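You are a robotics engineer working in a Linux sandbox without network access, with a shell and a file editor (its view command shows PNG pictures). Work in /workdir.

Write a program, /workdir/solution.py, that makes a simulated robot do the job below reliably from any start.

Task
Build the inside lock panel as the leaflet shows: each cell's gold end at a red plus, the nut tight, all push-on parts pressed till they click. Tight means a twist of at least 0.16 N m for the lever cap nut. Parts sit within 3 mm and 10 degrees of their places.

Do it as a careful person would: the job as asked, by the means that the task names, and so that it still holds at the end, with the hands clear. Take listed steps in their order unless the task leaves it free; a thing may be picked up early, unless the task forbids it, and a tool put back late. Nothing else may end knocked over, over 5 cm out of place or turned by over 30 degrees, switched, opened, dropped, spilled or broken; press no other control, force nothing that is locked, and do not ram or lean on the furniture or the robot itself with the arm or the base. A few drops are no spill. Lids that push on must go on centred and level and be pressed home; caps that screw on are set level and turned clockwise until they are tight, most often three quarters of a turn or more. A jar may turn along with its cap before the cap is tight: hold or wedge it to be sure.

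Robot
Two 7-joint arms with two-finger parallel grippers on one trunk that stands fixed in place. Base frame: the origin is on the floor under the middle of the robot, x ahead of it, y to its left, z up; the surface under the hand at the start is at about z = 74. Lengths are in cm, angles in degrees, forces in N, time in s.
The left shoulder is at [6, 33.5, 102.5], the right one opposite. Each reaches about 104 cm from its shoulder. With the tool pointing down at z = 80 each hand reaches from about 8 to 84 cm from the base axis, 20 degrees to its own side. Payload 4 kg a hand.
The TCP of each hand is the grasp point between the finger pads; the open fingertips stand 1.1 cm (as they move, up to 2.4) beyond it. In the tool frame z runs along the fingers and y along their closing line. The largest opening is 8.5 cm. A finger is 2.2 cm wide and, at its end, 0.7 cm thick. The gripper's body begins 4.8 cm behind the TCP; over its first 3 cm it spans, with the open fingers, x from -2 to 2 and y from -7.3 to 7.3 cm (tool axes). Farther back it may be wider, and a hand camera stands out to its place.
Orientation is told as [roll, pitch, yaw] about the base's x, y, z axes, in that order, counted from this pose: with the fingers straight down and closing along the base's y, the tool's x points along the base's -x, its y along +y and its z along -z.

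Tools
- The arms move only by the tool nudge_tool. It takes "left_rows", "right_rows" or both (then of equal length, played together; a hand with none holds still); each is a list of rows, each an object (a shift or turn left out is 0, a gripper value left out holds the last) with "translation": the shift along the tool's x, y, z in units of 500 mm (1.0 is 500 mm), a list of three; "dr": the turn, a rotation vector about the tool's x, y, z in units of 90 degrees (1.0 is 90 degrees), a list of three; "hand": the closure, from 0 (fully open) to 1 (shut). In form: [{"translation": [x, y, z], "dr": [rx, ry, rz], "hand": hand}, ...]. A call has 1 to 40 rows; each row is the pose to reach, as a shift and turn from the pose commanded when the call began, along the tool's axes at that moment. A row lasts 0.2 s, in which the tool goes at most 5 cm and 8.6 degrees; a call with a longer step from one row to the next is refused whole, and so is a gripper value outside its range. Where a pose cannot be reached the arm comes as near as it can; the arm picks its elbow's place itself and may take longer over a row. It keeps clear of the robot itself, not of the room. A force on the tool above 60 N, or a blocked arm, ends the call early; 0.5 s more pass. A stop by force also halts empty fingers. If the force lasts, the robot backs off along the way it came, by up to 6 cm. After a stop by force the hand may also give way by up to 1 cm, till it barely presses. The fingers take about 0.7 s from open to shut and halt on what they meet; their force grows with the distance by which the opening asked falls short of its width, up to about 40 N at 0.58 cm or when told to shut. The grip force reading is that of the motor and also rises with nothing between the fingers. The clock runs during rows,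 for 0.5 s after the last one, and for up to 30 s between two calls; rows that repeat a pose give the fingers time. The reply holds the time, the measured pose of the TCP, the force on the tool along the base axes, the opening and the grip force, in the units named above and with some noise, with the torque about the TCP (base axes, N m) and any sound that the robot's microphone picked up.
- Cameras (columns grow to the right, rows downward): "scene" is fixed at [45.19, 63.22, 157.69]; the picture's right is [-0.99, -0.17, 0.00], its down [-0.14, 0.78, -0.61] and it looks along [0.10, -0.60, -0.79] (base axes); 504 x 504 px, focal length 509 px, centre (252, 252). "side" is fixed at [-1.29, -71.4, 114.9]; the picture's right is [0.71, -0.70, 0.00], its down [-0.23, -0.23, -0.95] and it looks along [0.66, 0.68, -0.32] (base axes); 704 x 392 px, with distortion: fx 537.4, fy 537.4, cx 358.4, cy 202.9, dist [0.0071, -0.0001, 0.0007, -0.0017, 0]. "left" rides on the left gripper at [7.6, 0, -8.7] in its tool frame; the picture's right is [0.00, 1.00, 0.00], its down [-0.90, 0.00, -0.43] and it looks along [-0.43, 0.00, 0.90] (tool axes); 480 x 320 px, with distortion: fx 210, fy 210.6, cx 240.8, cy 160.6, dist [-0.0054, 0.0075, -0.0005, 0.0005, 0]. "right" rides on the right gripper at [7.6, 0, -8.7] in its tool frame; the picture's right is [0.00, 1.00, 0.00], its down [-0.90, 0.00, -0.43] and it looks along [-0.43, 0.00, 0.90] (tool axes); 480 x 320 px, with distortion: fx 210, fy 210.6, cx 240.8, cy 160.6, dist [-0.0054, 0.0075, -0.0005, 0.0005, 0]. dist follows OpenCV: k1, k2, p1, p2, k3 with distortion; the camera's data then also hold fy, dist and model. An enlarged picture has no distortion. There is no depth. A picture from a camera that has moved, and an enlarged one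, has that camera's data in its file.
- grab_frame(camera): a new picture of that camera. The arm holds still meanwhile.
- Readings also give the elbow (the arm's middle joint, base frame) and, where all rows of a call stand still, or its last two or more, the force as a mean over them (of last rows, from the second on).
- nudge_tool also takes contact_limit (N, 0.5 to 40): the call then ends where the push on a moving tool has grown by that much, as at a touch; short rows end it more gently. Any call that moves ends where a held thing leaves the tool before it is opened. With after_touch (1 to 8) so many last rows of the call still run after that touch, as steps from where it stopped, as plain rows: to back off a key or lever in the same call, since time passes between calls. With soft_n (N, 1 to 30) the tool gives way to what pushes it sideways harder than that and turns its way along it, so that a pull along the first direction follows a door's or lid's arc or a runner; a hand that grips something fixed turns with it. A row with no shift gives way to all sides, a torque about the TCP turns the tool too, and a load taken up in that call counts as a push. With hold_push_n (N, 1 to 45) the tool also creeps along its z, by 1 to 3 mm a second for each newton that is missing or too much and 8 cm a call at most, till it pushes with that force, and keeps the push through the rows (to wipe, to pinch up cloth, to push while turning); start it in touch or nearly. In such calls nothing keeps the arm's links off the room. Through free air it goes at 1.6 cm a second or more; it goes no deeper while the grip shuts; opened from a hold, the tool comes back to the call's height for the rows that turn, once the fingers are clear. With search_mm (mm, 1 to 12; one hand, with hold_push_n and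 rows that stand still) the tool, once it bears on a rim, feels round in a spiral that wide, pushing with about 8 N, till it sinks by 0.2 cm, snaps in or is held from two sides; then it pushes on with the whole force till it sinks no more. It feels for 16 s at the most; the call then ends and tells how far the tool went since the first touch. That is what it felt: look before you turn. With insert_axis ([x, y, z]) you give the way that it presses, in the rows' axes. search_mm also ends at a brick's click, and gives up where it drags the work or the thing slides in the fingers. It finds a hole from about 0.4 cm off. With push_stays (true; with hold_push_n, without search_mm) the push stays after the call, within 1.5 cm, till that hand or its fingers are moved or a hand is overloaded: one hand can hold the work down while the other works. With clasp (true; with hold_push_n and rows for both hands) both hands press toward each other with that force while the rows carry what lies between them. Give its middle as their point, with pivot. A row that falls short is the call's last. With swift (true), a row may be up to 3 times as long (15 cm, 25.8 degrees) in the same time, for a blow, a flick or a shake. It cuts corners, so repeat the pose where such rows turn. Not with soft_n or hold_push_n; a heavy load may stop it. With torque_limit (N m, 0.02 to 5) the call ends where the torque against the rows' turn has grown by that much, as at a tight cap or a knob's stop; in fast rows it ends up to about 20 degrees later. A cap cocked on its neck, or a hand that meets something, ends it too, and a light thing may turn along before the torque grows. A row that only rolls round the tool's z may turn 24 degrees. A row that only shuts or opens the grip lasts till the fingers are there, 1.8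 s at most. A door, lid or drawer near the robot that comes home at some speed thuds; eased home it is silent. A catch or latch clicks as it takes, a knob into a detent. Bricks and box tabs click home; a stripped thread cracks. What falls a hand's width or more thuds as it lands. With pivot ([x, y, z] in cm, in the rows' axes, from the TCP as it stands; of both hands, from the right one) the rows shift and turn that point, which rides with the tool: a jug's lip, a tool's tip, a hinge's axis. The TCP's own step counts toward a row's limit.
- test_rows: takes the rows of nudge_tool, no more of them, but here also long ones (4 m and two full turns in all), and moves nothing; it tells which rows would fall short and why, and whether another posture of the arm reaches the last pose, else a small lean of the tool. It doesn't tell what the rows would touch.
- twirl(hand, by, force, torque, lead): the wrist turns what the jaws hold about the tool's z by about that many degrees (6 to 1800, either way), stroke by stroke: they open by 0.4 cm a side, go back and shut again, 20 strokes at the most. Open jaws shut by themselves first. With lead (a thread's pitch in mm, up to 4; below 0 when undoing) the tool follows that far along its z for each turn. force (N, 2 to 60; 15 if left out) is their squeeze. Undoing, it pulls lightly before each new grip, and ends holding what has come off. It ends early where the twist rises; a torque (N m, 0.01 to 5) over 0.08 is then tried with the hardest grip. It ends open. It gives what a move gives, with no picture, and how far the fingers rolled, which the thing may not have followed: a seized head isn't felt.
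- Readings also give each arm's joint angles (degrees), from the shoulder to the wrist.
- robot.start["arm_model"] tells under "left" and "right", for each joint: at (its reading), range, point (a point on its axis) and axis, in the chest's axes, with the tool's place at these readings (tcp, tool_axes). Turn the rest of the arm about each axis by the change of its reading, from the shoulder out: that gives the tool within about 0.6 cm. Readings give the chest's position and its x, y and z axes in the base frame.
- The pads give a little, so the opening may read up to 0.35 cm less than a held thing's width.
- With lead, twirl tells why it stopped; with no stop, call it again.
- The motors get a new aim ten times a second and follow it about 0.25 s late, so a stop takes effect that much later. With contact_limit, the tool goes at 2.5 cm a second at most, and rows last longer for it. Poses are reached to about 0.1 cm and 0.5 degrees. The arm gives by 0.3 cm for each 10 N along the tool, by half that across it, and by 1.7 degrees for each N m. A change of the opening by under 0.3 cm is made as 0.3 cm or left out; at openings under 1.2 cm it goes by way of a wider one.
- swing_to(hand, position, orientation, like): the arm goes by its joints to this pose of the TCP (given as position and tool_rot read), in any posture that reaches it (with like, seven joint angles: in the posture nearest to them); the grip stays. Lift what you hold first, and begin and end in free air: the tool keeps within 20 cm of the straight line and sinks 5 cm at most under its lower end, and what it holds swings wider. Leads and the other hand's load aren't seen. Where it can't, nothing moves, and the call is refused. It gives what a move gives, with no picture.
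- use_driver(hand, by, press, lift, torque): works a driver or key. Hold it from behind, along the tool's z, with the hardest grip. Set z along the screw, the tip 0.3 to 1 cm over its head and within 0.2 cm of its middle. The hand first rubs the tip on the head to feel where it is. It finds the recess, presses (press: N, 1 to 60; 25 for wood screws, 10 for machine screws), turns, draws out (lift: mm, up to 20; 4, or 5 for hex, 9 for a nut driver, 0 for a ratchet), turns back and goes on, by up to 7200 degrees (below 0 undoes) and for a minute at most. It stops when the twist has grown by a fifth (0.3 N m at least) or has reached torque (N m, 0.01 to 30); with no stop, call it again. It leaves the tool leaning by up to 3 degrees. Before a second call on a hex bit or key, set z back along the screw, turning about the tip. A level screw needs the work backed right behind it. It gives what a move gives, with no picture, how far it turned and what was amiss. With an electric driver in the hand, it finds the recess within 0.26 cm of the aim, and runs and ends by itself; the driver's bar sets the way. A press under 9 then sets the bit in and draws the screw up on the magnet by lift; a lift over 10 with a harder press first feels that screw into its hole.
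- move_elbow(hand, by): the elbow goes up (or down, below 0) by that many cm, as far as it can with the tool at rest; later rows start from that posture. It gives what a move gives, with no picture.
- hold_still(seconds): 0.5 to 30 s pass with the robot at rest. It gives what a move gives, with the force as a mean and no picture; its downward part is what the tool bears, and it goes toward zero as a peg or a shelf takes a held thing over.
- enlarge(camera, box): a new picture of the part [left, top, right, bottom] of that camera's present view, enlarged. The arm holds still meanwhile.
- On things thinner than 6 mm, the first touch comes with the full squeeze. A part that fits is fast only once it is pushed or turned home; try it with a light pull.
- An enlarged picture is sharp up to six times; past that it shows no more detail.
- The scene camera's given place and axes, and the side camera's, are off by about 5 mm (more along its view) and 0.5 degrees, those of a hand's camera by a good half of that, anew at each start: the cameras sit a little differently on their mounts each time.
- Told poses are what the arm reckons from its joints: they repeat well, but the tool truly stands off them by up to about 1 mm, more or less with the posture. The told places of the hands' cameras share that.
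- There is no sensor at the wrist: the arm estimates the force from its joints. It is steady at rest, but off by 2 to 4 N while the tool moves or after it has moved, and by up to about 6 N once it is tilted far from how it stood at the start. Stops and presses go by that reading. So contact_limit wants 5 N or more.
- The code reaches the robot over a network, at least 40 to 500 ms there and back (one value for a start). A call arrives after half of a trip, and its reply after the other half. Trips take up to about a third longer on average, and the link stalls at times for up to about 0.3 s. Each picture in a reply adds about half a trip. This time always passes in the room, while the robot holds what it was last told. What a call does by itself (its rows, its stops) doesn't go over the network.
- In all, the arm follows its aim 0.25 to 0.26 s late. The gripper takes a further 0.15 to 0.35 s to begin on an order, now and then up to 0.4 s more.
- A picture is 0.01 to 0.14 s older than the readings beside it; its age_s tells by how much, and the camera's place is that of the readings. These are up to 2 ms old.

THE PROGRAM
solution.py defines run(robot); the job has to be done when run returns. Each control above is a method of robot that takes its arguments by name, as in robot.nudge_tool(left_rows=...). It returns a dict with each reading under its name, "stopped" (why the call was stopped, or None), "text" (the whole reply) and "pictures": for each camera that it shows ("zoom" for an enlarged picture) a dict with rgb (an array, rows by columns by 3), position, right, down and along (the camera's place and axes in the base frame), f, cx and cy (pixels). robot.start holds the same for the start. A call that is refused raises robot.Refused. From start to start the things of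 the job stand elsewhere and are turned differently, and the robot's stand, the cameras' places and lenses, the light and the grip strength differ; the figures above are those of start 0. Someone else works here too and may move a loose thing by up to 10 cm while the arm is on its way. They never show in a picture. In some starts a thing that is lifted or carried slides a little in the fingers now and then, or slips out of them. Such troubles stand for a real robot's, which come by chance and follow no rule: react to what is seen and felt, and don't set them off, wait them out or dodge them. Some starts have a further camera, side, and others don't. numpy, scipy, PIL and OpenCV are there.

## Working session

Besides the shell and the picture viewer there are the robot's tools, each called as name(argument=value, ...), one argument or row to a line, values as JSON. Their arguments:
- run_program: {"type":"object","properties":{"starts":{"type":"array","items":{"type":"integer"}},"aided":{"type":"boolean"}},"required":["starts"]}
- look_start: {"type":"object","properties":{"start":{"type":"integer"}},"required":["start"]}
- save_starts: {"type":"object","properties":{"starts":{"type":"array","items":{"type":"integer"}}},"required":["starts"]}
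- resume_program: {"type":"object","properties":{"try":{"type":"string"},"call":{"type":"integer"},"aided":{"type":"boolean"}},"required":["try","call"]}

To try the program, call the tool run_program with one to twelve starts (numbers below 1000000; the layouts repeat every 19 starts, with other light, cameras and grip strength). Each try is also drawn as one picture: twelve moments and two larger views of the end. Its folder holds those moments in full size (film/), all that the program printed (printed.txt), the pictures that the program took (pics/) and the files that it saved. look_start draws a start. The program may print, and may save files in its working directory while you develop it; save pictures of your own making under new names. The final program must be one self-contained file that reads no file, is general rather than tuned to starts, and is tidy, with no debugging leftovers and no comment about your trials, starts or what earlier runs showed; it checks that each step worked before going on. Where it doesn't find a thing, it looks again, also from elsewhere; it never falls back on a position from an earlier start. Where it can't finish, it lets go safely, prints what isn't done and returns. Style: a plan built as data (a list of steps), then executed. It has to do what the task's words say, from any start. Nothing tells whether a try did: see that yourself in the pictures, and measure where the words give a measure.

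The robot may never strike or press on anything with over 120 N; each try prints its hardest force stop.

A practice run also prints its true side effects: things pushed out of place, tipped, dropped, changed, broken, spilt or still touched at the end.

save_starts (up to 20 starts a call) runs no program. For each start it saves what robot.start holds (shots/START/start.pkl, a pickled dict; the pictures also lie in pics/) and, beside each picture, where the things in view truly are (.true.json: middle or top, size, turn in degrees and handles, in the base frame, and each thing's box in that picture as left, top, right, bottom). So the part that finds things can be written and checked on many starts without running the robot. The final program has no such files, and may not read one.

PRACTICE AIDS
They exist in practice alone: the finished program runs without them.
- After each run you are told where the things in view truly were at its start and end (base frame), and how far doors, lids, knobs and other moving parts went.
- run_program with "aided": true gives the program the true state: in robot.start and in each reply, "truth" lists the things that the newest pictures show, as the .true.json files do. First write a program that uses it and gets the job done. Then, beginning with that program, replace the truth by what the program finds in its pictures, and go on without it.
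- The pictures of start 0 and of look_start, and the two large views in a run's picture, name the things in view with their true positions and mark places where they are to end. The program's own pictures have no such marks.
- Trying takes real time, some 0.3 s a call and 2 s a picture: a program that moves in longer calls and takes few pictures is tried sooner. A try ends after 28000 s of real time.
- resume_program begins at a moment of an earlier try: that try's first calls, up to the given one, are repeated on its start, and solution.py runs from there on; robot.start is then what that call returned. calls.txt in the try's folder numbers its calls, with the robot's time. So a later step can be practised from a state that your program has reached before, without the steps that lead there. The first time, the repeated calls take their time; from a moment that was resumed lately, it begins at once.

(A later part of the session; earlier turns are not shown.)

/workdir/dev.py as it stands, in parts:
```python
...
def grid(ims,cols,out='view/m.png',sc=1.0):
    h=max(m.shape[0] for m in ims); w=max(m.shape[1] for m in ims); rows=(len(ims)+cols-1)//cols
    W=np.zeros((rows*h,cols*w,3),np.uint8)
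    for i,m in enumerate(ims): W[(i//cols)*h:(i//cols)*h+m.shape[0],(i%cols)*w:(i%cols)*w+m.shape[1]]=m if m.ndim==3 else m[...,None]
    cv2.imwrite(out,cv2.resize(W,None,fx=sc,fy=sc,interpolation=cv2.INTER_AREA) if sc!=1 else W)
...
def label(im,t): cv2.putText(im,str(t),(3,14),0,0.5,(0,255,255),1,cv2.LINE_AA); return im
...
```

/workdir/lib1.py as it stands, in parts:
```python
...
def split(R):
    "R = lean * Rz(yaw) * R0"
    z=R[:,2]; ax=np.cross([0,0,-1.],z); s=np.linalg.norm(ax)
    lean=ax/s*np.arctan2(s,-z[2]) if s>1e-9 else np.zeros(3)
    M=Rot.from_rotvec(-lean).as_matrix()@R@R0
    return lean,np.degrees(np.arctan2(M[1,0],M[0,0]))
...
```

run_program(
  starts=[114,115,116,117,118,119,120,121,122,123],
)

```text
start 114: the program ran to its end; ended at 1848 s after 933 calls; force stops 0; side effects: none; picture: runs/037_start114/film.png
truly, at the start (base frame, cm): large trim ring middle [56.0, -0.9, 74.4], turned 81.0 degrees; medium trim ring middle [49.5, 18.9, 74.4], turned 29.0 degrees; small trim ring middle [74.5, 3.6, 74.4], turned -90.0 degrees; paddle lever middle [72.3, 30.4, 75.2], turned 141.0 degrees; battery cell middle [53.7, -15.4, 74.7], turned -114.0 degrees; battery cell middle [45.1, -24.8, 74.7], turned 12.0 degrees; battery cell middle [45.8, -33.1, 74.7], turned -165.0 degrees; battery cell middle [61.5, -31.8, 74.7], turned 9.0 degrees; lever cap nut middle [52.3, 11.9, 74.7], turned 144.0 degrees; turn piece middle [58.3, 24.2, 75.0], turned -163.0 degrees; privacy button middle [61.2, 37.1, 74.8], turned 13.0 degrees; lamp lens middle [60.5, -23.4, 74.6], turned 117.0 degrees; radio module middle [77.2, -15.5, 74.5], turned 127.0 degrees; cell bay cover middle [68.0, -33.7, 74.6], turned 93.0 degrees;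 cell rest middle [52.5, -32.0, 74.5], turned -90.0 degrees; inside panel shell middle [64.0, 0.0, 78.1], turned -90.0 degrees
truly, at the end (base frame, cm): large trim ring middle [64.0, 1.3, 77.9], turned 0.0 degrees; medium trim ring middle [64.0, 6.9, 77.9], turned -91.0 degrees; small trim ring middle [64.1, 11.7, 77.9], turned -174.0 degrees; paddle lever middle [59.7, 1.4, 79.5], turned -91.0 degrees; battery cell middle [64.0, -9.1, 76.6], turned -90.0 degrees; battery cell middle [64.0, -12.8, 76.6], turned -90.0 degrees; battery cell middle [64.0, -10.9, 76.6], turned -90.0 degrees; battery cell middle [64.0, -14.5, 76.6], turned 90.0 degrees; lever cap nut middle [64.0, 1.3, 81.4], turned -41.0 degrees; turn piece middle [64.1, 6.9, 79.4], turned -91.0 degrees; privacy button middle [64.1, 11.7, 79.1], turned -87.0 degrees; lamp lens middle [64.1, 15.2, 78.2], turned 78.0 degrees; radio module middle [64.0, -5.7, 76.7], turned -89.0 degrees; cell bay cover middle [63.9, -9.5, 77.9], turned -90.0 degrees; cell rest middle [52.5, -32.0, 74.5], turned -90.0 degrees
Trouble: the cell is not where it was seen.
Trouble: the right hand was stopped on its way: stopped (right hand): the held thing left the tool; the commanded pose is now the measured one.
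Trouble: the cell bay cover has slipped from the fingers.
Trouble: the lever cap nut does not go onto its seat.

start 115: the program ran to its end; ended at 1389 s after 762 calls; force stops 0; side effects: none; picture: runs/037_start115/film.png
truly, at the start (base frame, cm): large trim ring middle [48.0, 29.3, 74.4], turned -72.0 degrees; medium trim ring middle [50.0, 39.0, 74.4], turned 8.0 degrees; small trim ring middle [68.7, -5.2, 74.4], turned -87.0 degrees; paddle lever middle [63.6, 20.1, 75.2], turned 87.0 degrees; battery cell middle [41.4, -17.8, 74.7], turned 154.0 degrees; battery cell middle [59.0, -33.1, 74.7], turned 11.0 degrees; battery cell middle [41.0, -40.8, 75.1], turned 87.0 degrees; battery cell middle [54.1, -42.5, 74.7], turned 39.0 degrees; lever cap nut middle [81.7, 26.4, 74.7], turned -125.0 degrees; turn piece middle [43.6, 13.9, 75.0], turned -121.0 degrees; privacy button middle [49.4, -18.6, 74.8], turned -46.0 degrees; lamp lens middle [68.9, -14.4, 74.6], turned 104.0 degrees; radio module middle [71.5, 2.5, 74.5], turned -69.0 degrees; cell bay cover middle [70.0, -27.5, 74.6], turned -118.0 degrees; inside panel shell middle [59.0, -5.0, 78.1], turned -90.0 degrees; cell rest middle [46.1, -37.4, 74.5], turned -91.0 degrees
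truly, at the end (base frame, cm): large trim ring middle [59.1, -3.7, 77.9], turned 140.0 degrees; medium trim ring middle [59.0, 1.8, 77.9], turned -92.0 degrees; small trim ring middle [59.2, 6.6, 77.9], turned -27.0 degrees; paddle lever middle [54.7, -3.6, 79.5], turned -91.0 degrees; battery cell middle [59.0, -17.7, 76.6], turned -91.0 degrees; battery cell middle [59.0, -19.5, 76.6], turned 90.0 degrees; battery cell middle [59.0, -14.1, 76.6], turned -90.0 degrees; battery cell middle [59.0, -15.9, 76.6], turned 89.0 degrees; lever cap nut middle [59.0, -3.7, 81.4], turned -83.0 degrees; turn piece middle [59.1, 1.9, 79.4], turned -91.0 degrees; privacy button middle [59.1, 6.7, 79.1], turned 74.0 degrees; lamp lens middle [59.1, 10.2, 78.2], turned -137.0 degrees; radio module middle [59.0, -10.7, 76.7], turned -92.0 degrees; cell bay cover middle [58.9, -14.5, 77.9], turned -90.0 degrees; cell rest middle [46.1, -37.4, 74.5], turned -91.0 degrees
Trouble: the left hand was stopped on its way: stopped in row 3 (left hand): the held thing left the tool; the commanded pose is now the measured one.

start 116: the program ran to its end; ended at 2026 s after 1223 calls; force stops 0; side effects: none; picture: runs/037_start116/film.png
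truly, at the start (base frame, cm): large trim ring middle [50.5, 31.2, 74.4], turned -106.0 degrees; medium trim ring middle [64.8, 17.6, 74.4], turned -98.0 degrees; small trim ring middle [58.4, 26.8, 74.4], turned 14.0 degrees; paddle lever middle [45.5, 19.1, 75.2], turned 0.0 degrees; battery cell middle [41.5, -23.0, 74.7], turned -154.0 degrees; battery cell middle [41.1, -30.8, 74.7], turned 164.0 degrees; battery cell middle [45.6, -48.8, 75.3], turned 90.0 degrees; battery cell middle [40.5, -55.4, 74.7], turned 53.0 degrees; lever cap nut middle [72.4, 6.1, 74.7], turned -136.0 degrees; turn piece middle [48.6, -24.1, 75.0], turned 19.0 degrees; privacy button middle [70.7, -12.2, 74.8], turned -51.0 degrees; lamp lens middle [46.5, -5.8, 74.6], turned 43.0 degrees; radio module middle [45.6, 6.4, 74.5], turned -128.0 degrees; cell bay cover middle [54.0, -59.0, 74.6], turned -160.0 degrees; inside panel shell middle [59.0, -10.0, 78.1], turned -90.0 degrees; cell rest middle [47.5, -42.0, 74.5], turned -90.0 degrees
truly, at the end (base frame, cm): large trim ring middle [58.9, -8.7, 77.9], turned 171.0 degrees; medium trim ring middle [58.8, -3.1, 77.9], turned -178.0 degrees; small trim ring middle [58.8, 1.7, 77.9], turned -66.0 degrees; paddle lever middle [54.6, -8.7, 79.4], turned -90.0 degrees; battery cell middle [59.0, -24.5, 76.6], turned 90.0 degrees; battery cell middle [59.0, -22.8, 76.6], turned -90.0 degrees; battery cell middle [59.0, -20.9, 76.6], turned 90.0 degrees; battery cell middle [59.0, -19.1, 76.6], turned -90.0 degrees; lever cap nut middle [44.0, -1.5, 75.3], turned 0.0 degrees; turn piece middle [58.9, -3.1, 79.4], turned 90.0 degrees; privacy button middle [58.9, 1.7, 79.1], turned -90.0 degrees; lamp lens middle [58.9, 5.2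, 78.2], turned 104.0 degrees; radio module middle [58.9, -15.7, 76.7], turned -89.0 degrees; cell bay cover middle [58.9, -19.5, 77.9], turned -90.0 degrees; cell rest middle [47.5, -41.9, 74.5], turned -90.0 degrees
Trouble: the right hand was stopped on its way: stopped in row 5 (right hand): the held thing left the tool; the commanded pose is now the measured one.
Trouble: the right hand was stopped on its way: stopped (right hand): the held thing left the tool; the commanded pose is now the measured one.
Trouble: no hand can take the lever cap nut on its side where it lies.
Trouble: the lever cap nut was not found.
Trouble: the lever cap nut was not found.
Trouble: the lever cap nut was not found.
Trouble: the lever cap nut was not found.
Trouble: the lever cap nut was not found.
Trouble: the lever cap nut was not found.
Trouble: the lever cap nut was not found.
Stopped, as the lever cap nut could not be fitted. Not fitted: lever cap nut.

start 117: the program ran to its end; ended at 1537 s after 761 calls; force stops 0; side effects: none; picture: runs/037_start117/film.png
truly, at the start (base frame, cm): large trim ring middle [63.9, 35.3, 74.4], turned 91.0 degrees; medium trim ring middle [44.9, 23.8, 74.4], turned -135.0 degrees; small trim ring middle [52.4, 37.7, 74.4], turned 113.0 degrees; paddle lever middle [74.3, 42.0, 75.2], turned 65.0 degrees; battery cell middle [47.6, -7.7, 74.7], turned -32.0 degrees; battery cell middle [41.5, -14.7, 74.7], turned 119.0 degrees; battery cell middle [58.0, -33.5, 74.7], turned -80.0 degrees; battery cell middle [41.0, -31.0, 74.7], turned 27.0 degrees; lever cap nut middle [59.0, 28.1, 74.7], turned 147.0 degrees; turn piece middle [54.6, 45.7, 75.0], turned 37.0 degrees; privacy button middle [44.5, 0.6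, 74.8], turned -158.0 degrees; lamp lens middle [47.0, 32.1, 74.6], turned -34.0 degrees; radio module middle [76.8, -20.3, 74.5], turned -7.0 degrees; cell bay cover middle [61.4, -24.4, 74.6], turned -90.0 degrees; inside panel shell middle [59.0, 5.0, 78.1], turned -90.0 degrees; cell rest middle [47.5, -27.0, 74.5], turned -90.0 degrees
truly, at the end (base frame, cm): large trim ring middle [59.0, 6.1, 77.9], turned -10.0 degrees; medium trim ring middle [59.1, 11.7, 77.9], turned 145.0 degrees; small trim ring middle [59.1, 16.5, 77.9], turned 11.0 degrees; paddle lever middle [54.7, 6.2, 79.5], turned -91.0 degrees; battery cell middle [59.0, -7.8, 76.6], turned -90.0 degrees; battery cell middle [59.0, -4.3, 76.6], turned -90.0 degrees; battery cell middle [59.0, -9.7, 76.6], turned 90.0 degrees; battery cell middle [59.0, -6.0, 76.6], turned 90.0 degrees; lever cap nut middle [59.0, 6.2, 81.4], turned 125.0 degrees; turn piece middle [59.1, 11.8, 79.4], turned 90.0 degrees; privacy button middle [59.1, 16.6, 79.1], turned 162.0 degrees; lamp lens middle [59.1, 20.1, 78.2], turned -114.0 degrees; radio module middle [59.0, -0.8, 76.7], turned -89.0 degrees; cell bay cover middle [58.9, -4.6, 77.9], turned -90.0 degrees; cell rest middle [47.5, -27.0, 74.5], turned -90.0 degrees
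Trouble: the paddle lever is not where it was seen.

start 118: the program ran to its end; ended at 1629 s after 751 calls; force stops 0; side effects: none; picture: runs/037_start118/film.png
truly, at the start (base frame, cm): large trim ring middle [44.9, 35.0, 74.4], turned 54.0 degrees; medium trim ring middle [40.4, 16.1, 74.4], turned -17.0 degrees; small trim ring middle [37.8, 2.6, 74.4], turned -58.0 degrees; paddle lever middle [59.2, 28.3, 75.2], turned 1.0 degrees; battery cell middle [41.7, -17.4, 74.7], turned -55.0 degrees; battery cell middle [48.4, -31.7, 75.0], turned -87.0 degrees; battery cell middle [33.8, -40.1, 74.7], turned -178.0 degrees; battery cell middle [46.5, -44.3, 75.3], turned -107.0 degrees; lever cap nut middle [55.6, 18.2, 74.7], turned 68.0 degrees; turn piece middle [63.3, -0.3, 75.0], turned -14.0 degrees; privacy button middle [40.4, 9.8, 74.8], turned 78.0 degrees; lamp lens middle [44.6, -0.9, 74.6], turned 56.0 degrees; radio module middle [65.3, -28.1, 74.5], turned 118.0 degrees; cell bay cover middle [70.7, -40.5, 74.6], turned 121.0 degrees; cell rest middle [45.1, -40.9, 74.5], turned -78.0 degrees; inside panel shell middle [54.0, -5.0, 78.1], turned -90.0 degrees
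truly, at the end (base frame, cm): large trim ring middle [53.9, -3.7, 77.9], turned -45.0 degrees; medium trim ring middle [54.0, 1.9, 77.9], turned 102.0 degrees; small trim ring middle [54.1, 6.7, 77.9], turned -139.0 degrees; paddle lever middle [49.7, -3.6, 79.5], turned -91.0 degrees; battery cell middle [54.0, -19.5, 76.6], turned 90.0 degrees; battery cell middle [54.0, -17.7, 76.6], turned -90.0 degrees; battery cell middle [54.0, -15.9, 76.6], turned -91.0 degrees; battery cell middle [54.0, -14.0, 76.6], turned -90.0 degrees; lever cap nut middle [54.0, -3.7, 81.4], turned 6.0 degrees; turn piece middle [54.1, 1.9, 79.4], turned 89.0 degrees; privacy button middle [54.1, 6.7, 79.1], turned 118.0 degrees; lamp lens middle [54.1, 10.2, 78.2], turned 116.0 degrees; radio module middle [54.0, -10.7, 76.7], turned -91.0 degrees; cell bay cover middle [53.9, -14.5, 77.9], turned -90.0 degrees; cell rest middle [45.1, -40.9, 74.5], turned -78.0 degrees
Trouble: the cell is not where it was seen.

start 119: the program ran to its end; ended at 1581 s after 792 calls; force stops 0; side effects: none; picture: runs/037_start119/film.png
truly, at the start (base frame, cm): large trim ring middle [71.7, 42.8, 74.4], turned 172.0 degrees; medium trim ring middle [52.1, 30.4, 74.4], turned 12.0 degrees; small trim ring middle [62.5, 25.7, 74.4], turned 141.0 degrees; paddle lever middle [46.2, 42.6, 75.2], turned -95.0 degrees; battery cell middle [46.3, -23.0, 75.3], turned 61.0 degrees; battery cell middle [41.9, -28.9, 75.0], turned -100.0 degrees; battery cell middle [41.7, -37.1, 74.7], turned -11.0 degrees; battery cell middle [56.4, -47.8, 74.7], turned 12.0 degrees; lever cap nut middle [47.8, 21.9, 74.7], turned -155.0 degrees; turn piece middle [44.6, 34.6,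 75.0], turned 106.0 degrees; privacy button middle [54.0, -23.3, 74.8], turned 15.0 degrees; lamp lens middle [69.9, -7.8, 74.6], turned -106.0 degrees; radio module middle [49.9, -9.8, 74.5], turned -1.0 degrees; cell bay cover middle [64.9, -35.9, 74.6], turned -26.0 degrees; inside panel shell middle [59.0, 0.0, 78.1], turned -90.0 degrees; cell rest middle [47.5, -32.0, 74.5], turned -90.0 degrees
truly, at the end (base frame, cm): large trim ring middle [59.0, 1.2, 77.9], turned 32.0 degrees; medium trim ring middle [59.0, 6.8, 77.9], turned -48.0 degrees; small trim ring middle [59.1, 11.5, 77.9], turned 61.0 degrees; paddle lever middle [54.7, 1.3, 79.5], turned -91.0 degrees; battery cell middle [59.0, -11.0, 76.6], turned 90.0 degrees; battery cell middle [59.0, -12.8, 76.6], turned -90.0 degrees; battery cell middle [59.0, -9.2, 76.6], turned -90.0 degrees; battery cell middle [59.0, -14.6, 76.6], turned 89.0 degrees; lever cap nut middle [59.0, 1.2, 81.4], turned 111.0 degrees; turn piece middle [59.1, 6.8, 79.4], turned 90.0 degrees; privacy button middle [59.1, 11.6, 79.1], turned 74.0 degrees; lamp lens middle [59.1, 15.1, 78.2], turned -147.0 degrees; radio module middle [59.0, -5.8, 76.7], turned -90.0 degrees; cell bay cover middle [58.9, -9.6, 77.9], turned 89.0 degrees; cell rest middle [47.5, -32.0, 74.5], turned -90.0 degrees
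Trouble: the radio module is not where it was seen.
Trouble: the cell has slipped from the fingers.

start 120: the program ran to its end; ended at 1441 s after 745 calls; force stops 0; side effects: none; picture: runs/037_start120/film.png
truly, at the start (base frame, cm): large trim ring middle [54.3, 25.6, 74.4], turned 142.0 degrees; medium trim ring middle [59.1, 44.6, 74.4], turned -145.0 degrees; small trim ring middle [47.1, 13.7, 74.4], turned 154.0 degrees; paddle lever middle [71.2, 36.1, 75.2], turned -139.0 degrees; battery cell middle [52.8, -8.8, 74.7], turned 66.0 degrees; battery cell middle [52.5, -29.7, 75.3], turned -90.0 degrees; battery cell middle [52.9, -37.3, 75.3], turned 178.0 degrees; battery cell middle [60.8, -44.9, 74.7], turned -179.0 degrees; lever cap nut middle [49.5, 8.2, 74.7], turned -152.0 degrees; turn piece middle [80.9, 7.6, 75.0], turned -88.0 degrees; privacy button middle [55.8, -3.2, 74.8], turned 37.0 degrees; lamp lens middle [54.7, -17.9, 74.6], turned 168.0 degrees; radio module middle [49.4, -17.7, 74.5], turned 8.0 degrees; cell bay cover middle [74.8, -32.1, 74.6], turned -147.0 degrees; cell rest middle [52.5, -32.0, 74.5], turned -90.0 degrees; inside panel shell middle [64.0, 0.0, 78.1], turned -90.0 degrees
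truly, at the end (base frame, cm): large trim ring middle [64.0, 1.1, 77.9], turned 101.0 degrees; medium trim ring middle [64.1, 6.7, 77.9], turned 114.0 degrees; small trim ring middle [64.1, 11.5, 77.9], turned 92.0 degrees; paddle lever middle [59.7, 1.2, 79.5], turned -91.0 degrees; battery cell middle [64.0, -9.2, 76.6], turned -91.0 degrees; battery cell middle [63.9, -14.7, 76.6], turned 89.0 degrees; battery cell middle [64.0, -12.9, 76.6], turned -90.0 degrees; battery cell middle [63.9, -11.1, 76.6], turned 90.0 degrees; lever cap nut middle [64.0, 1.1, 81.4], turned -172.0 degrees; turn piece middle [64.1, 6.7, 79.4], turned -90.0 degrees; privacy button middle [64.1, 11.5, 79.1], turned -44.0 degrees; lamp lens middle [64.1, 15.0, 78.2], turned 107.0 degrees; radio module middle [64.0, -5.9, 76.7], turned -89.0 degrees; cell bay cover middle [63.9, -9.7, 77.9], turned -90.0 degrees; cell rest middle [52.5, -32.0, 74.5], turned -90.0 degrees
Trouble: the left hand was stopped on its way: stopped (left hand): the held thing left the tool; the commanded pose is now the measured one.

start 121: the program ran to its end; ended at 1365 s after 742 calls; force stops 0; side effects: none; picture: runs/037_start121/film.png
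truly, at the start (base frame, cm): large trim ring middle [38.8, 43.7, 74.4], turned -112.0 degrees; medium trim ring middle [50.9, 31.3, 74.4], turned 170.0 degrees; small trim ring middle [69.2, 17.9, 74.4], turned -61.0 degrees; paddle lever middle [57.2, 43.6, 75.2], turned 118.0 degrees; battery cell middle [39.2, -14.4, 74.7], turned -129.0 degrees; battery cell middle [36.5, -30.5, 75.0], turned 109.0 degrees; battery cell middle [34.6, -39.8, 74.7], turned -152.0 degrees; battery cell middle [42.8, -43.3, 75.1], turned 166.0 degrees; lever cap nut middle [56.2, 24.2, 74.7], turned -16.0 degrees; turn piece middle [66.6, 34.7, 75.0], turned -81.0 degrees; privacy button middle [38.3, 4.9, 74.8], turned -134.0 degrees; lamp lens middle [43.7, 3.4, 74.6], turned 170.0 degrees; radio module middle [69.6, -4.6, 74.5], turned 175.0 degrees; cell bay cover middle [66.7, -27.3, 74.6], turned -147.0 degrees; inside panel shell middle [54.0, 0.0, 78.1], turned -90.0 degrees; cell rest middle [42.5, -32.8, 74.5], turned -89.0 degrees
truly, at the end (base frame, cm): large trim ring middle [54.0, 1.1, 77.9], turned -172.0 degrees; medium trim ring middle [54.1, 6.7, 77.9], turned 110.0 degrees; small trim ring middle [54.1, 11.5, 77.9], turned 179.0 degrees; paddle lever middle [49.7, 1.3, 79.5], turned -91.0 degrees; battery cell middle [54.0, -11.1, 76.6], turned 90.0 degrees; battery cell middle [54.0, -12.9, 76.6], turned -90.0 degrees; battery cell middle [54.0, -14.6, 76.6], turned 89.0 degrees; battery cell middle [54.0, -9.2, 76.6], turned -90.0 degrees; lever cap nut middle [54.0, 1.2, 81.4], turned -34.0 degrees; turn piece middle [54.1, 6.8, 79.4], turned -90.0 degrees; privacy button middle [54.1, 11.6, 79.1], turned -174.0 degrees; lamp lens middle [54.1,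 15.1, 78.2], turned 110.0 degrees; radio module middle [54.0, -5.8, 76.7], turned -91.0 degrees; cell bay cover middle [53.9, -9.6, 77.9], turned -90.0 degrees; cell rest middle [42.5, -32.8, 74.5], turned -89.0 degrees

start 122: the program ran to its end; ended at 2771 s after 1068 calls; force stops 0; side effects: none; picture: runs/037_start122/film.png
truly, at the start (base frame, cm): large trim ring middle [49.0, 45.9, 74.4], turned 173.0 degrees; medium trim ring middle [39.0, 33.7, 74.4], turned 172.0 degrees; small trim ring middle [33.3, 9.9, 74.4], turned 62.0 degrees; paddle lever middle [65.7, 39.1, 75.2], turned 175.0 degrees; battery cell middle [57.2, -18.1, 74.7], turned 158.0 degrees; battery cell middle [41.2, -22.1, 75.0], turned -52.0 degrees; battery cell middle [48.1, -21.3, 74.7], turned 23.0 degrees; battery cell middle [39.3, -40.5, 74.7], turned -62.0 degrees; lever cap nut middle [58.2, 25.4, 74.7], turned 106.0 degrees; turn piece middle [36.1, 4.1, 75.0], turned -104.0 degrees; privacy button middle [41.9, 20.6, 74.8], turned 35.0 degrees; lamp lens middle [34.0, 31.2, 74.6], turned 118.0 degrees; radio module middle [35.6, 16.4, 74.5], turned -9.0 degrees; cell bay cover middle [57.7, -30.1, 74.6], turned -80.0 degrees; inside panel shell middle [49.0, 5.0, 78.1], turned -90.0 degrees; cell rest middle [35.8, -24.1, 74.5], turned -89.0 degrees
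truly, at the end (base frame, cm): large trim ring middle [49.0, 6.3, 77.9], turned 133.0 degrees; medium trim ring middle [49.0, 11.9, 77.9], turned 99.0 degrees; small trim ring middle [49.0, 16.7, 77.9], turned -169.0 degrees; paddle lever middle [44.7, 6.3, 79.5], turned -90.0 degrees; battery cell middle [49.0, -5.9, 76.6], turned 90.0 degrees; battery cell middle [49.0, -9.6, 76.6], turned 90.0 degrees; battery cell middle [49.0, -7.8, 76.6], turned -90.0 degrees; battery cell middle [49.0, -4.0, 76.6], turned -90.0 degrees; lever cap nut middle [49.0, 6.3, 81.4], turned -61.0 degrees; turn piece middle [49.0, 11.9, 79.4], turned 90.0 degrees; privacy button middle [49.0, 16.7, 79.1], turned 114.0 degrees; lamp lens middle [49.0, 20.2, 78.2], turned 38.0 degrees; radio module middle [48.9, -0.7, 76.7], turned -89.0 degrees; cell bay cover middle [48.9, -4.5, 77.9], turned -90.0 degrees; cell rest middle [35.8, -24.1, 74.5], turned -89.0 degrees
Trouble: the radio module has slipped from the fingers.
Trouble: the left hand was stopped on its way: stopped in row 3 (left hand): the held thing left the tool; the commanded pose is now the measured one.
Trouble: the cell bay cover has slipped from the fingers.
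Trouble: the turn piece is not where it was seen.
Trouble: the turn piece does not go onto its seat.
Trouble: the turn piece on its side is not where it was seen.
Trouble: the turn piece on its side is not where it was seen.
Trouble: the fingers did not close on the turn piece on its side.
Trouble: the fingers did not get round the turn piece on its side.
Trouble: the turn piece on its side is not where it was seen.
Trouble: the fingers did not get round the turn piece on its side.

start 123: the program ran to its end; ended at 1530 s after 781 calls; force stops 0; side effects: none; picture: runs/037_start123/film.png
truly, at the start (base frame, cm): large trim ring middle [47.6, 42.9, 74.4], turned 55.0 degrees; medium trim ring middle [27.3, 38.2, 74.4], turned -87.0 degrees; small trim ring middle [55.3, 39.3, 74.4], turned -18.0 degrees; paddle lever middle [56.2, 28.3, 75.2], turned 15.0 degrees; battery cell middle [33.8, -9.4, 74.7], turned 96.0 degrees; battery cell middle [25.3, -15.8, 74.7], turned 160.0 degrees; battery cell middle [42.1, -14.9, 74.7], turned -126.0 degrees; battery cell middle [28.5, -35.5, 74.7], turned 23.0 degrees; lever cap nut middle [43.4, 34.0, 74.7], turned 24.0 degrees; turn piece middle [32.1, -7.3, 75.0], turned 42.0 degrees; privacy button middle [27.4, 15.1, 74.8], turned -162.0 degrees; lamp lens middle [52.3, -0.7, 74.6], turned -126.0 degrees; radio module middle [26.6, 4.4, 74.5], turned -108.0 degrees; cell bay cover middle [55.8, -23.7, 74.6], turned -78.0 degrees; panel leaflet middle [73.2, 16.5, 87.3], turned -96.0 degrees; trim ring carton middle [82.0, 60.0, 79.0], turned -93.0 degrees
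truly, at the end (base frame, cm): large trim ring middle [44.1, 11.3, 77.9], turned -45.0 degrees; medium trim ring middle [44.1, 16.9, 77.9], turned -148.0 degrees; small trim ring middle [44.1, 21.7, 77.9], turned -123.0 degrees; paddle lever middle [39.7, 11.4, 79.5], turned -91.0 degrees; battery cell middle [44.0, 1.0, 76.6], turned 90.0 degrees; battery cell middle [43.9, -2.8, 76.6], turned -90.0 degrees; battery cell middle [44.0, -0.9, 76.6], turned 89.0 degrees; battery cell middle [44.0, -4.5, 76.6], turned -90.0 degrees; lever cap nut middle [44.0, 11.3, 81.4], turned -134.0 degrees; turn piece middle [44.1, 16.9, 79.4], turned 90.0 degrees; privacy button middle [44.1, 21.7, 79.1], turned 158.0 degrees; lamp lens middle [44.1, 25.2, 78.2], turned 154.0 degrees; radio module middle [44.0, 4.3, 76.7], turned -91.0 degrees; cell bay cover middle [43.9, 0.5, 77.9], turned 89.0 degrees; cell rest middle [32.5, -22.0, 74.5], turned -90.0 degrees
Trouble: the cell is not where it was seen.
```

```bash
cd /workdir && md5sum solution.py && ls runs/037_start116 runs/037_start116/pics | head -30; ls runs/037_start116/pics | wc -l; wc -l runs/037_start116/calls.txt; cat runs/037_start116/printed.txt; cat debug.py; cat pv.py vw.py lg.sh
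```

```text
c100ab3ee6e33b197ff859a599f81dbc  solution.py
runs/037_start116:
calls.txt
film
film.png
pics
printed.txt
solution.py

runs/037_start116/pics:
000_left.json
000_left.png
000_right.json
000_right.png
000_scene.json
000_scene.png
000_side.json
000_side.png
006_zoom.json
006_zoom.png
008_zoom.json
008_zoom.png
011_zoom.json
011_zoom.png
013_zoom.json
013_zoom.png
015_zoom.json
015_zoom.png
018_zoom.json
018_zoom.png
020_zoom.json
774
1223 runs/037_start116/calls.txt
Trouble: the right hand was stopped on its way: stopped in row 5 (right hand): the held thing left the tool; the commanded pose is now the measured one.
Trouble: the right hand was stopped on its way: stopped (right hand): the held thing left the tool; the commanded pose is now the measured one.
Trouble: no hand can take the lever cap nut on its side where it lies.
Trouble: the lever cap nut was not found.
Trouble: the lever cap nut was not found.
Trouble: the lever cap nut was not found.
Trouble: the lever cap nut was not found.
Trouble: the lever cap nut was not found.
Trouble: the lever cap nut was not found.
Trouble: the lever cap nut was not found.
Stopped, as the lever cap nut could not be fitted. Not fitted: lever cap nut.


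# ================= development wrapper (not part of the final program)
import pickle, time, traceback
np.set_printoptions(precision=2, suppress=True, linewidth=200)
def v6(T): return np.r_[T[:3,3],rotvec(T)]
class D:
    f=None; link=None; views=[]; depth=0; b=None; tag=''; truth={}
def log(*a):
    if D.f is None: D.f=open('log.txt','w')
    print(f"{D.link.readings.get('time_s',0) if D.link else 0:7.1f}",'  '*D.depth+' '.join(str(x) for x in a),file=D.f,flush=True)
_call=Link.call
def call(self,control,**a):
    D.link=self; self.n=getattr(self,'n',0)+1
    try: r=_call(self,control,**a)
    except Trouble as t: log('REFUSED',control,t); raise
    extra=[l.split(': the force on the tool changed')[0][:260] for l in r['text'].splitlines() if not l.startswith(('time_s','left_','right_','chest','stops so far')) and 'joints allow' not in l]
    opts={k:v for k,v in a.items() if not k.endswith('_rows') and k not in('like','position','orientation','hand','camera','box')}
    name=a.get('hand') or ('left' if 'left_rows' in a else 'right')
    if control in('nudge_tool','twirl','swing_to') and (extra or opts or D.tag in('press','holds_fast') or (D.tag=='grasp' and 'hand' in a[name+'_rows'][0] if control=='nudge_tool' else 0)):
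        p=np.array(r[name+'_position'])
        if D.b: p=p+[x for x in D.b.arms if x.name==name][0].offset-D.b.panel[:3,3]-Z*tip_length(r[name+'_grip_width'])
        log(f'#{self.n}',control[:5],name[0],opts,'tip',p,'F',r[name+'_force'],'w',r[name+'_grip_width'],extra or '')
    for t in r.get('truth',[]): D.truth[t['name'] if t['name']!='battery cell' else (t['name'],*np.round(t['centre']))]=t
    return r
Link.call=call
_picture=Arm.picture
def picture(self,box):
    v=_picture(self,box)
    v.rec=dict(tag=D.tag,n=self.link.n,arm=self.name,told=v.told,f=v.f,centre=v.centre,rgb=v.rgb.astype(np.uint8),tool=self.pose,opening=self.opening,mount=self.mount,truth=self.link.readings.get('truth'))
    D.views.append(v.rec); D.view=v; return v
Arm.picture=picture
def wrapm(cls,name,after=None,before=None):
    f=getattr(cls,name)
    def g(self,*a,**k):
        old=D.tag; D.tag=name; t=time.process_time()
        if isinstance(self,Bench): D.b=self
        pre=before(self,*a) if before else None
        D.depth+=1
        try: r=f(self,*a,**k)
        except Trouble as e: D.depth-=1; log(name,'TROUBLE',e); D.tag=old; raise
        D.depth-=1; D.tag=old
        if after: after(self,r,pre,*a)
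        return r
    setattr(cls,name,g)
def rel(T): return (inverse(D.b.panel)@T)
def note(kind,T,view=None):
    view=view or D.view; view.rec.update(kind=kind.name,P=T); return round(agreement(kind.shape,T,[view]),2)
_recognise,_triangulate=recognise,triangulate
def recognise(kind,view,spot,*a):
    T,s=_recognise(kind,view,spot,*a); note(kind,T,view); log('recognise',kind.name,f'#{view.rec["n"]}',v6(rel(T)),round(s,2)); return T,s
def triangulate(kind,T,views,*a):
    T,s=_triangulate(kind,T,views,*a); note(kind,T,views[1]); log('triangulate',v6(rel(T)),round(s,2)); return T,s
_locate=locate
def locate(kind,spot,eye,views,table):
    T,s=_locate(kind,spot,eye,views,table); views[0].rec['spot']=spot
    if T is None: return T,s
    note(kind,T,views[0]); note(kind,T,views[1]); log('locate',kind.name,f'#{views[0].rec["n"]}',apply(rel(T),kind.shape.middle),'zaxis',T[:3,2],round(s,2)); return T,s
_measure=measure
def measure(kind,T,view,*a,**k):
    P,s=_measure(kind,T,view,*a,**k)
    if D.tag=='confirm': note(kind,P,view); log('confirm',f'#{view.rec["n"]}',(P-T)[:3,3],round(s,2))
    return P,s
_refine=refine
def refine(shape,T,views,spread,frame=None,seeds=None):
    P=_refine(shape,T,views,spread,frame,seeds)
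    if D.tag=='inspect':
        kind=[a.load.kind for a in D.b.arms if a.load][0]; free=_refine(shape,P,views,(.3,.3,.5,.5,4,spread[5]),frame)
        log('inspect',f'#{views[0].rec["n"]}',v6(inverse(frame)@P@inverse(T)@frame),'free',v6(inverse(frame)@free@inverse(T)@frame)[[0,2,4]],'ag',note(kind,P,views[0]),'y',round(apply(inverse(frame)@P,shape.middle)[1],2))
    if D.tag=='align':
        log('align',f'#{views[0].rec["n"]}',v6(inverse(D.b.panel@inverse(T)@frame)@P@inverse(T)@frame)[[0,1,5]],'n',len(confirmed(shape,P,views)),'ag',round(agreement(shape,P,views),2)); views[0].rec.update(panel=P,blockers=views[0].blockers,marks=shape.marks)
    return P
wrapm(Bench,'find_panel',lambda s,r,p:log('panel',v6(s.panel),s.polarity))
wrapm(Bench,'calibrate',lambda s,r,p,a:log('calibrated',a.name,v6(r),v6(a.mount)))
_newcomer=Chart.newcomer
def newcomer(self,*a):
    r=_newcomer(self,*a); log('newcomer',f'#{D.link.n}',None if r is None else r-D.b.panel[:3,3]); return r
Chart.newcomer=newcomer
for n in('survey','look_round','examine','overview','find_on_panel'): wrapm(Bench,n)
wrapm(Bench,'find',before=lambda s,k,*a:log('FIND',k.name,f'#{s.link.n}'))
wrapm(Route,'first_leg',lambda s,r,p,*a:log('route',r[0].name,'w',r[1].width,'fits',r[1].fits,'tilt',round(angle((r[2]@r[1].tool)[:3,2],-Z)),'cost',round(s.cost(r[0],r[1],r[2]),2),'to',v6(rel(r[3])),'last',r[4],'cpu',round(time.process_time()-p,1)),lambda *a:time.process_time())
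wrapm(Builder,'grasp',lambda s,r,p,a,*x:log('picked w',a.opening),lambda s,*a:log('PICK',f'#{s.link.n}'))
for n in('confirm','inspect','align'): wrapm(Builder,n)
for n in('set_down','insert','press','screw','recover','holds_fast'): wrapm(Builder,n,before=lambda s,*a,n=n:log(n.upper(),f'#{s.link.n}'))
wrapm(Builder,'fit',lambda s,r,p,st:log('DONE',st.kind.name))
_run=run
def run(robot):
    try: _run(robot)
    except Exception: log(traceback.format_exc()); print(traceback.format_exc()[-120:])
    finally: pickle.dump(dict(views=D.views,panel=D.b.panel,polarity=D.b.polarity,chart=(np.minimum(D.b.table.colour,2)*120).astype(np.uint8)),open('data.pkl','wb')); log('cpu',time.process_time())
# pv.py run t0 t1 : examine pictures
exec(open('dev.py').read()); ims=[]
for arg in sys.argv[1:]:
    run,sel=arg.split(':'); d=load(f'runs/{run}/data.pkl')
    for v in d['views']:
        if str(v['n']) in sel.split(','): ims.append(label(bgr(mkview(v)),f"{run[9:]} {v['n']} {v['tag']}"))
grid(ims,4,sc=0.7)
# usage: vw.py run:n,n,... [run:n...]   (n = call number, or a tag)
from dev import *
K={k.name:k for k in list(globals().values()) if isinstance(k,Kind)}
ims=[]; sc=0.7
for arg in sys.argv[1:]:
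    if ':' not in arg: sc=float(arg); continue
    run,sel=arg.split(':'); sel=sel.split(','); d=load(f'runs/{run}/data.pkl')
    for v in d['views']:
        if str(v['n']) in sel or v['tag'] in sel:
            w=mkview(v,v['mount'])
            if 'panel' in v:
                w.blockers=v['blockers']; S=Shape(marks=v['marks']); im=draw(w,S,v['panel'])
            else: im=draw(w,[k for n,k in K.items() if v['kind'].startswith(n) and (n!='cell' or 'cover' not in v['kind'])][0].shape,v['P']) if 'P' in v else bgr(w)
            ims.append(label(im,f"{run[4:]} {v['n']} {v['tag']}"))
grid(ims,4 if sc>0.55 else 6,sc=sc)
#!/bin/sh
# lg.sh run from to : compact log
awk -v a=$2 -v b=$3 '$1>=a && $1<=b' runs/$1/log.txt | grep -E "${4:-INJECT|TRUTH|recogn|triang|route|TROUBLE|picked|stopped|DONE}" | grep -v -E "(pick|set_down|insert) TROUBLE|recognise.* 0.0$|recognise.* 0.[1-3][0-9]?$" | sed -E 's/ cpu.*//; s/ +/ /g; s/privacy |lamp |lever cap |radio //; s/ fits (True|False)//; s/\[ ?(-?[0-9.]+) (-?[0-9.]+) (-?[0-9.]+) [^]]*\]/[\1 \2 \3]/; s/recognise/rec/; s/triangulate/tri/' | cut -c1-110
```

View /workdir/runs/037_start116/film.png

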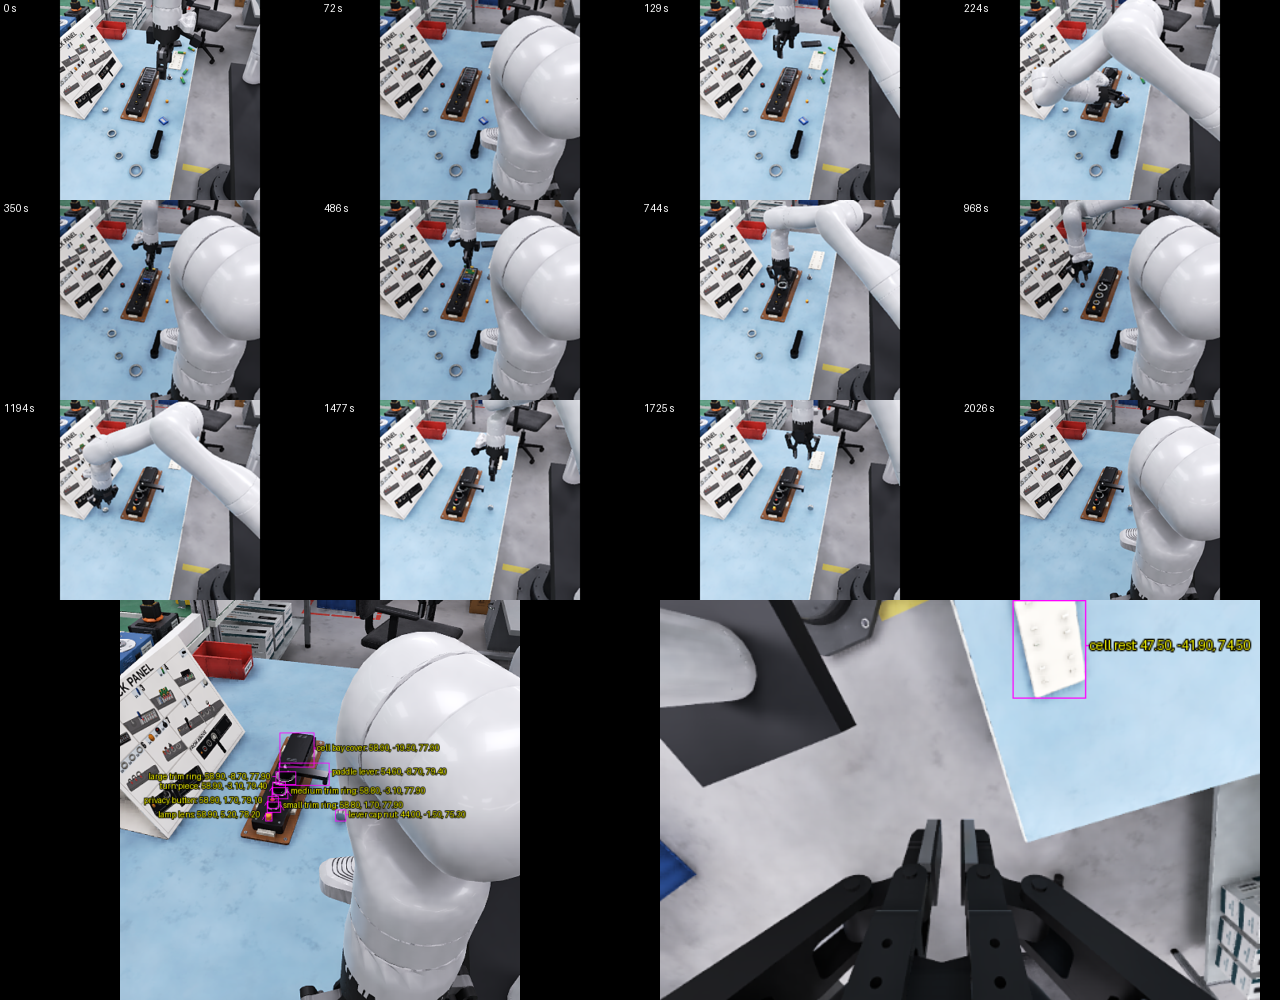

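```bash
cd /workdir && head -3 runs/037_start116/calls.txt; awk '{print}' runs/037_start116/calls.txt | sed -n '735,830p' | cut -c1-170; cat dev.py | head -40
```

```text
1 1.1 s nudge_tool
2 2.1 s nudge_tool
3 4.7 s swing_to
735 1226.8 s swing_to
736 1232.5 s swing_to
737 1232.7 s enlarge
738 1234.0 s nudge_tool
739 1235.1 s nudge_tool
740 1236.2 s nudge_tool
741 1238.4 s nudge_tool
742 1238.5 s enlarge
743 1240.3 s nudge_tool
744 1241.8 s nudge_tool
745 1242.0 s enlarge
746 1243.3 s nudge_tool
747 1245.5 s swing_to
748 1246.6 s nudge_tool
749 1248.1 s nudge_tool
750 1249.9 s nudge_tool
751 1251.4 s swing_to
752 1251.5 s enlarge
753 1255.9 s swing_to
754 1263.3 s swing_to
755 1263.5 s enlarge
756 1266.5 s swing_to
757 1266.6 s enlarge
758 1268.2 s nudge_tool
759 1268.3 s enlarge
760 1280.9 s swing_to
761 1281.1 s enlarge
762 1284.1 s swing_to
763 1284.2 s enlarge
764 1285.8 s nudge_tool
765 1286.0 s enlarge
766 1303.4 s swing_to
767 1307.7 s swing_to
768 1307.8 s enlarge
769 1310.0 s nudge_tool
770 1310.1 s enlarge
771 1312.3 s nudge_tool
772 1317.1 s swing_to
773 1329.5 s swing_to
774 1330.6 s nudge_tool
775 1330.7 s enlarge
776 1332.1 s nudge_tool
777 1333.2 s nudge_tool
778 1334.2 s nudge_tool
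779 1336.5 s nudge_tool
780 1336.6 s enlarge
781 1338.4 s nudge_tool
782 1339.9 s nudge_tool
783 1340.1 s enlarge
784 1341.4 s nudge_tool
785 1351.4 s swing_to
786 1353.8 s nudge_tool
787 1354.0 s enlarge
788 1355.3 s nudge_tool
789 1356.4 s nudge_tool
790 1357.4 s nudge_tool
791 1359.7 s nudge_tool
792 1361.1 s nudge_tool
793 1363.0 s nudge_tool
794 1364.5 s nudge_tool
795 1366.3 s nudge_tool
796 1368.6 s swing_to
797 1368.8 s enlarge
798 1371.3 s swing_to
799 1371.5 s enlarge
800 1373.7 s swing_to
801 1373.8 s enlarge
802 1376.3 s swing_to
803 1376.4 s enlarge
804 1378.6 s swing_to
805 1378.8 s enlarge
806 1381.5 s swing_to
807 1381.7 s enlarge
808 1383.8 s swing_to
809 1384.0 s enlarge
810 1386.4 s swing_to
811 1386.6 s enlarge
812 1388.7 s swing_to
813 1388.9 s enlarge
814 1393.2 s swing_to
815 1395.4 s swing_to
816 1395.5 s enlarge
817 1397.7 s swing_to
818 1397.9 s enlarge
819 1400.3 s swing_to
820 1400.4 s enlarge
821 1402.8 s swing_to
822 1402.9 s enlarge
823 1405.4 s swing_to
824 1405.5 s enlarge
825 1408.2 s swing_to
826 1408.3 s enlarge
827 1413.0 s swing_to
828 1414.9 s swing_to
829 1415.3 s enlarge
830 1417.8 s swing_to
import pickle,glob,os,time,sys
for _f in sorted(glob.glob('/workdir/src/[a-z]_*.py')): exec(compile(open(_f).read(),_f,'exec'))
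def mkview(d,mount=np.eye(4)):
    t=d['told']; pic=dict(position=t[:3,3],right=t[:3,0],down=t[:3,1],along=t[:3,2],f=d['f'],cx=d['centre'][0]+.5,cy=d['centre'][1]+.5,rgb=d['rgb'])
    v=View(pic,mount,[(d['tool'],*b) for b in finger_boxes(d['opening'])]); v.d=d; return v
def load(p): return pickle.load(open(p,'rb'))
def grid(ims,cols,out='view/m.png',sc=1.0):
    h=max(m.shape[0] for m in ims); w=max(m.shape[1] for m in ims); rows=(len(ims)+cols-1)//cols
    W=np.zeros((rows*h,cols*w,3),np.uint8)
    for i,m in enumerate(ims): W[(i//cols)*h:(i//cols)*h+m.shape[0],(i%cols)*w:(i%cols)*w+m.shape[1]]=m if m.ndim==3 else m[...,None]
    cv2.imwrite(out,cv2.resize(W,None,fx=sc,fy=sc,interpolation=cv2.INTER_AREA) if sc!=1 else W)
def bgr(v): return np.ascontiguousarray(v.rgb.astype(np.uint8)[:,:,::-1])
def label(im,t): cv2.putText(im,str(t),(3,14),0,0.5,(0,255,255),1,cv2.LINE_AA); return im
def draw(view,shape,T,im=None):
    im=bgr(view) if im is None else im
    p,f,n,w,o=match_edges(shape,T,view,3.0); uv=view.project(apply(T,p))
    for q,ww,oo in zip(uv,w,o): cv2.circle(im,tuple(np.round(q*8).astype(int)),7,(0,255,0) if ww>.2 and abs(oo)<1.5 else (0,0,255),-1,cv2.LINE_AA,3)
    return im
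```

```bash
cd /workdir && cat > rp.py <<'EOF'
# rp.py run a b [scale] : montage of a try's own pictures between two calls
from dev import *
run,a,b=sys.argv[1],int(sys.argv[2]),int(sys.argv[3]); sc=float(sys.argv[4]) if len(sys.argv)>4 else 0.6
ims=[]
for f in sorted(glob.glob(f'runs/{run}/pics/*_zoom.png'),key=lambda f:int(os.path.basename(f).split('_')[0])):
    n=int(os.path.basename(f).split('_')[0])
    if a<=n<=b: ims.append(label(cv2.imread(f),n))
grid(ims,4 if sc>0.5 else 6,sc=sc)
EOF
./py rp.py 037_start116 737 797 0.6; cat runs/037_start116/pics/759_zoom.json
```

```text
cat: runs/037_start116/pics/759_zoom.json: No such file or directory
```

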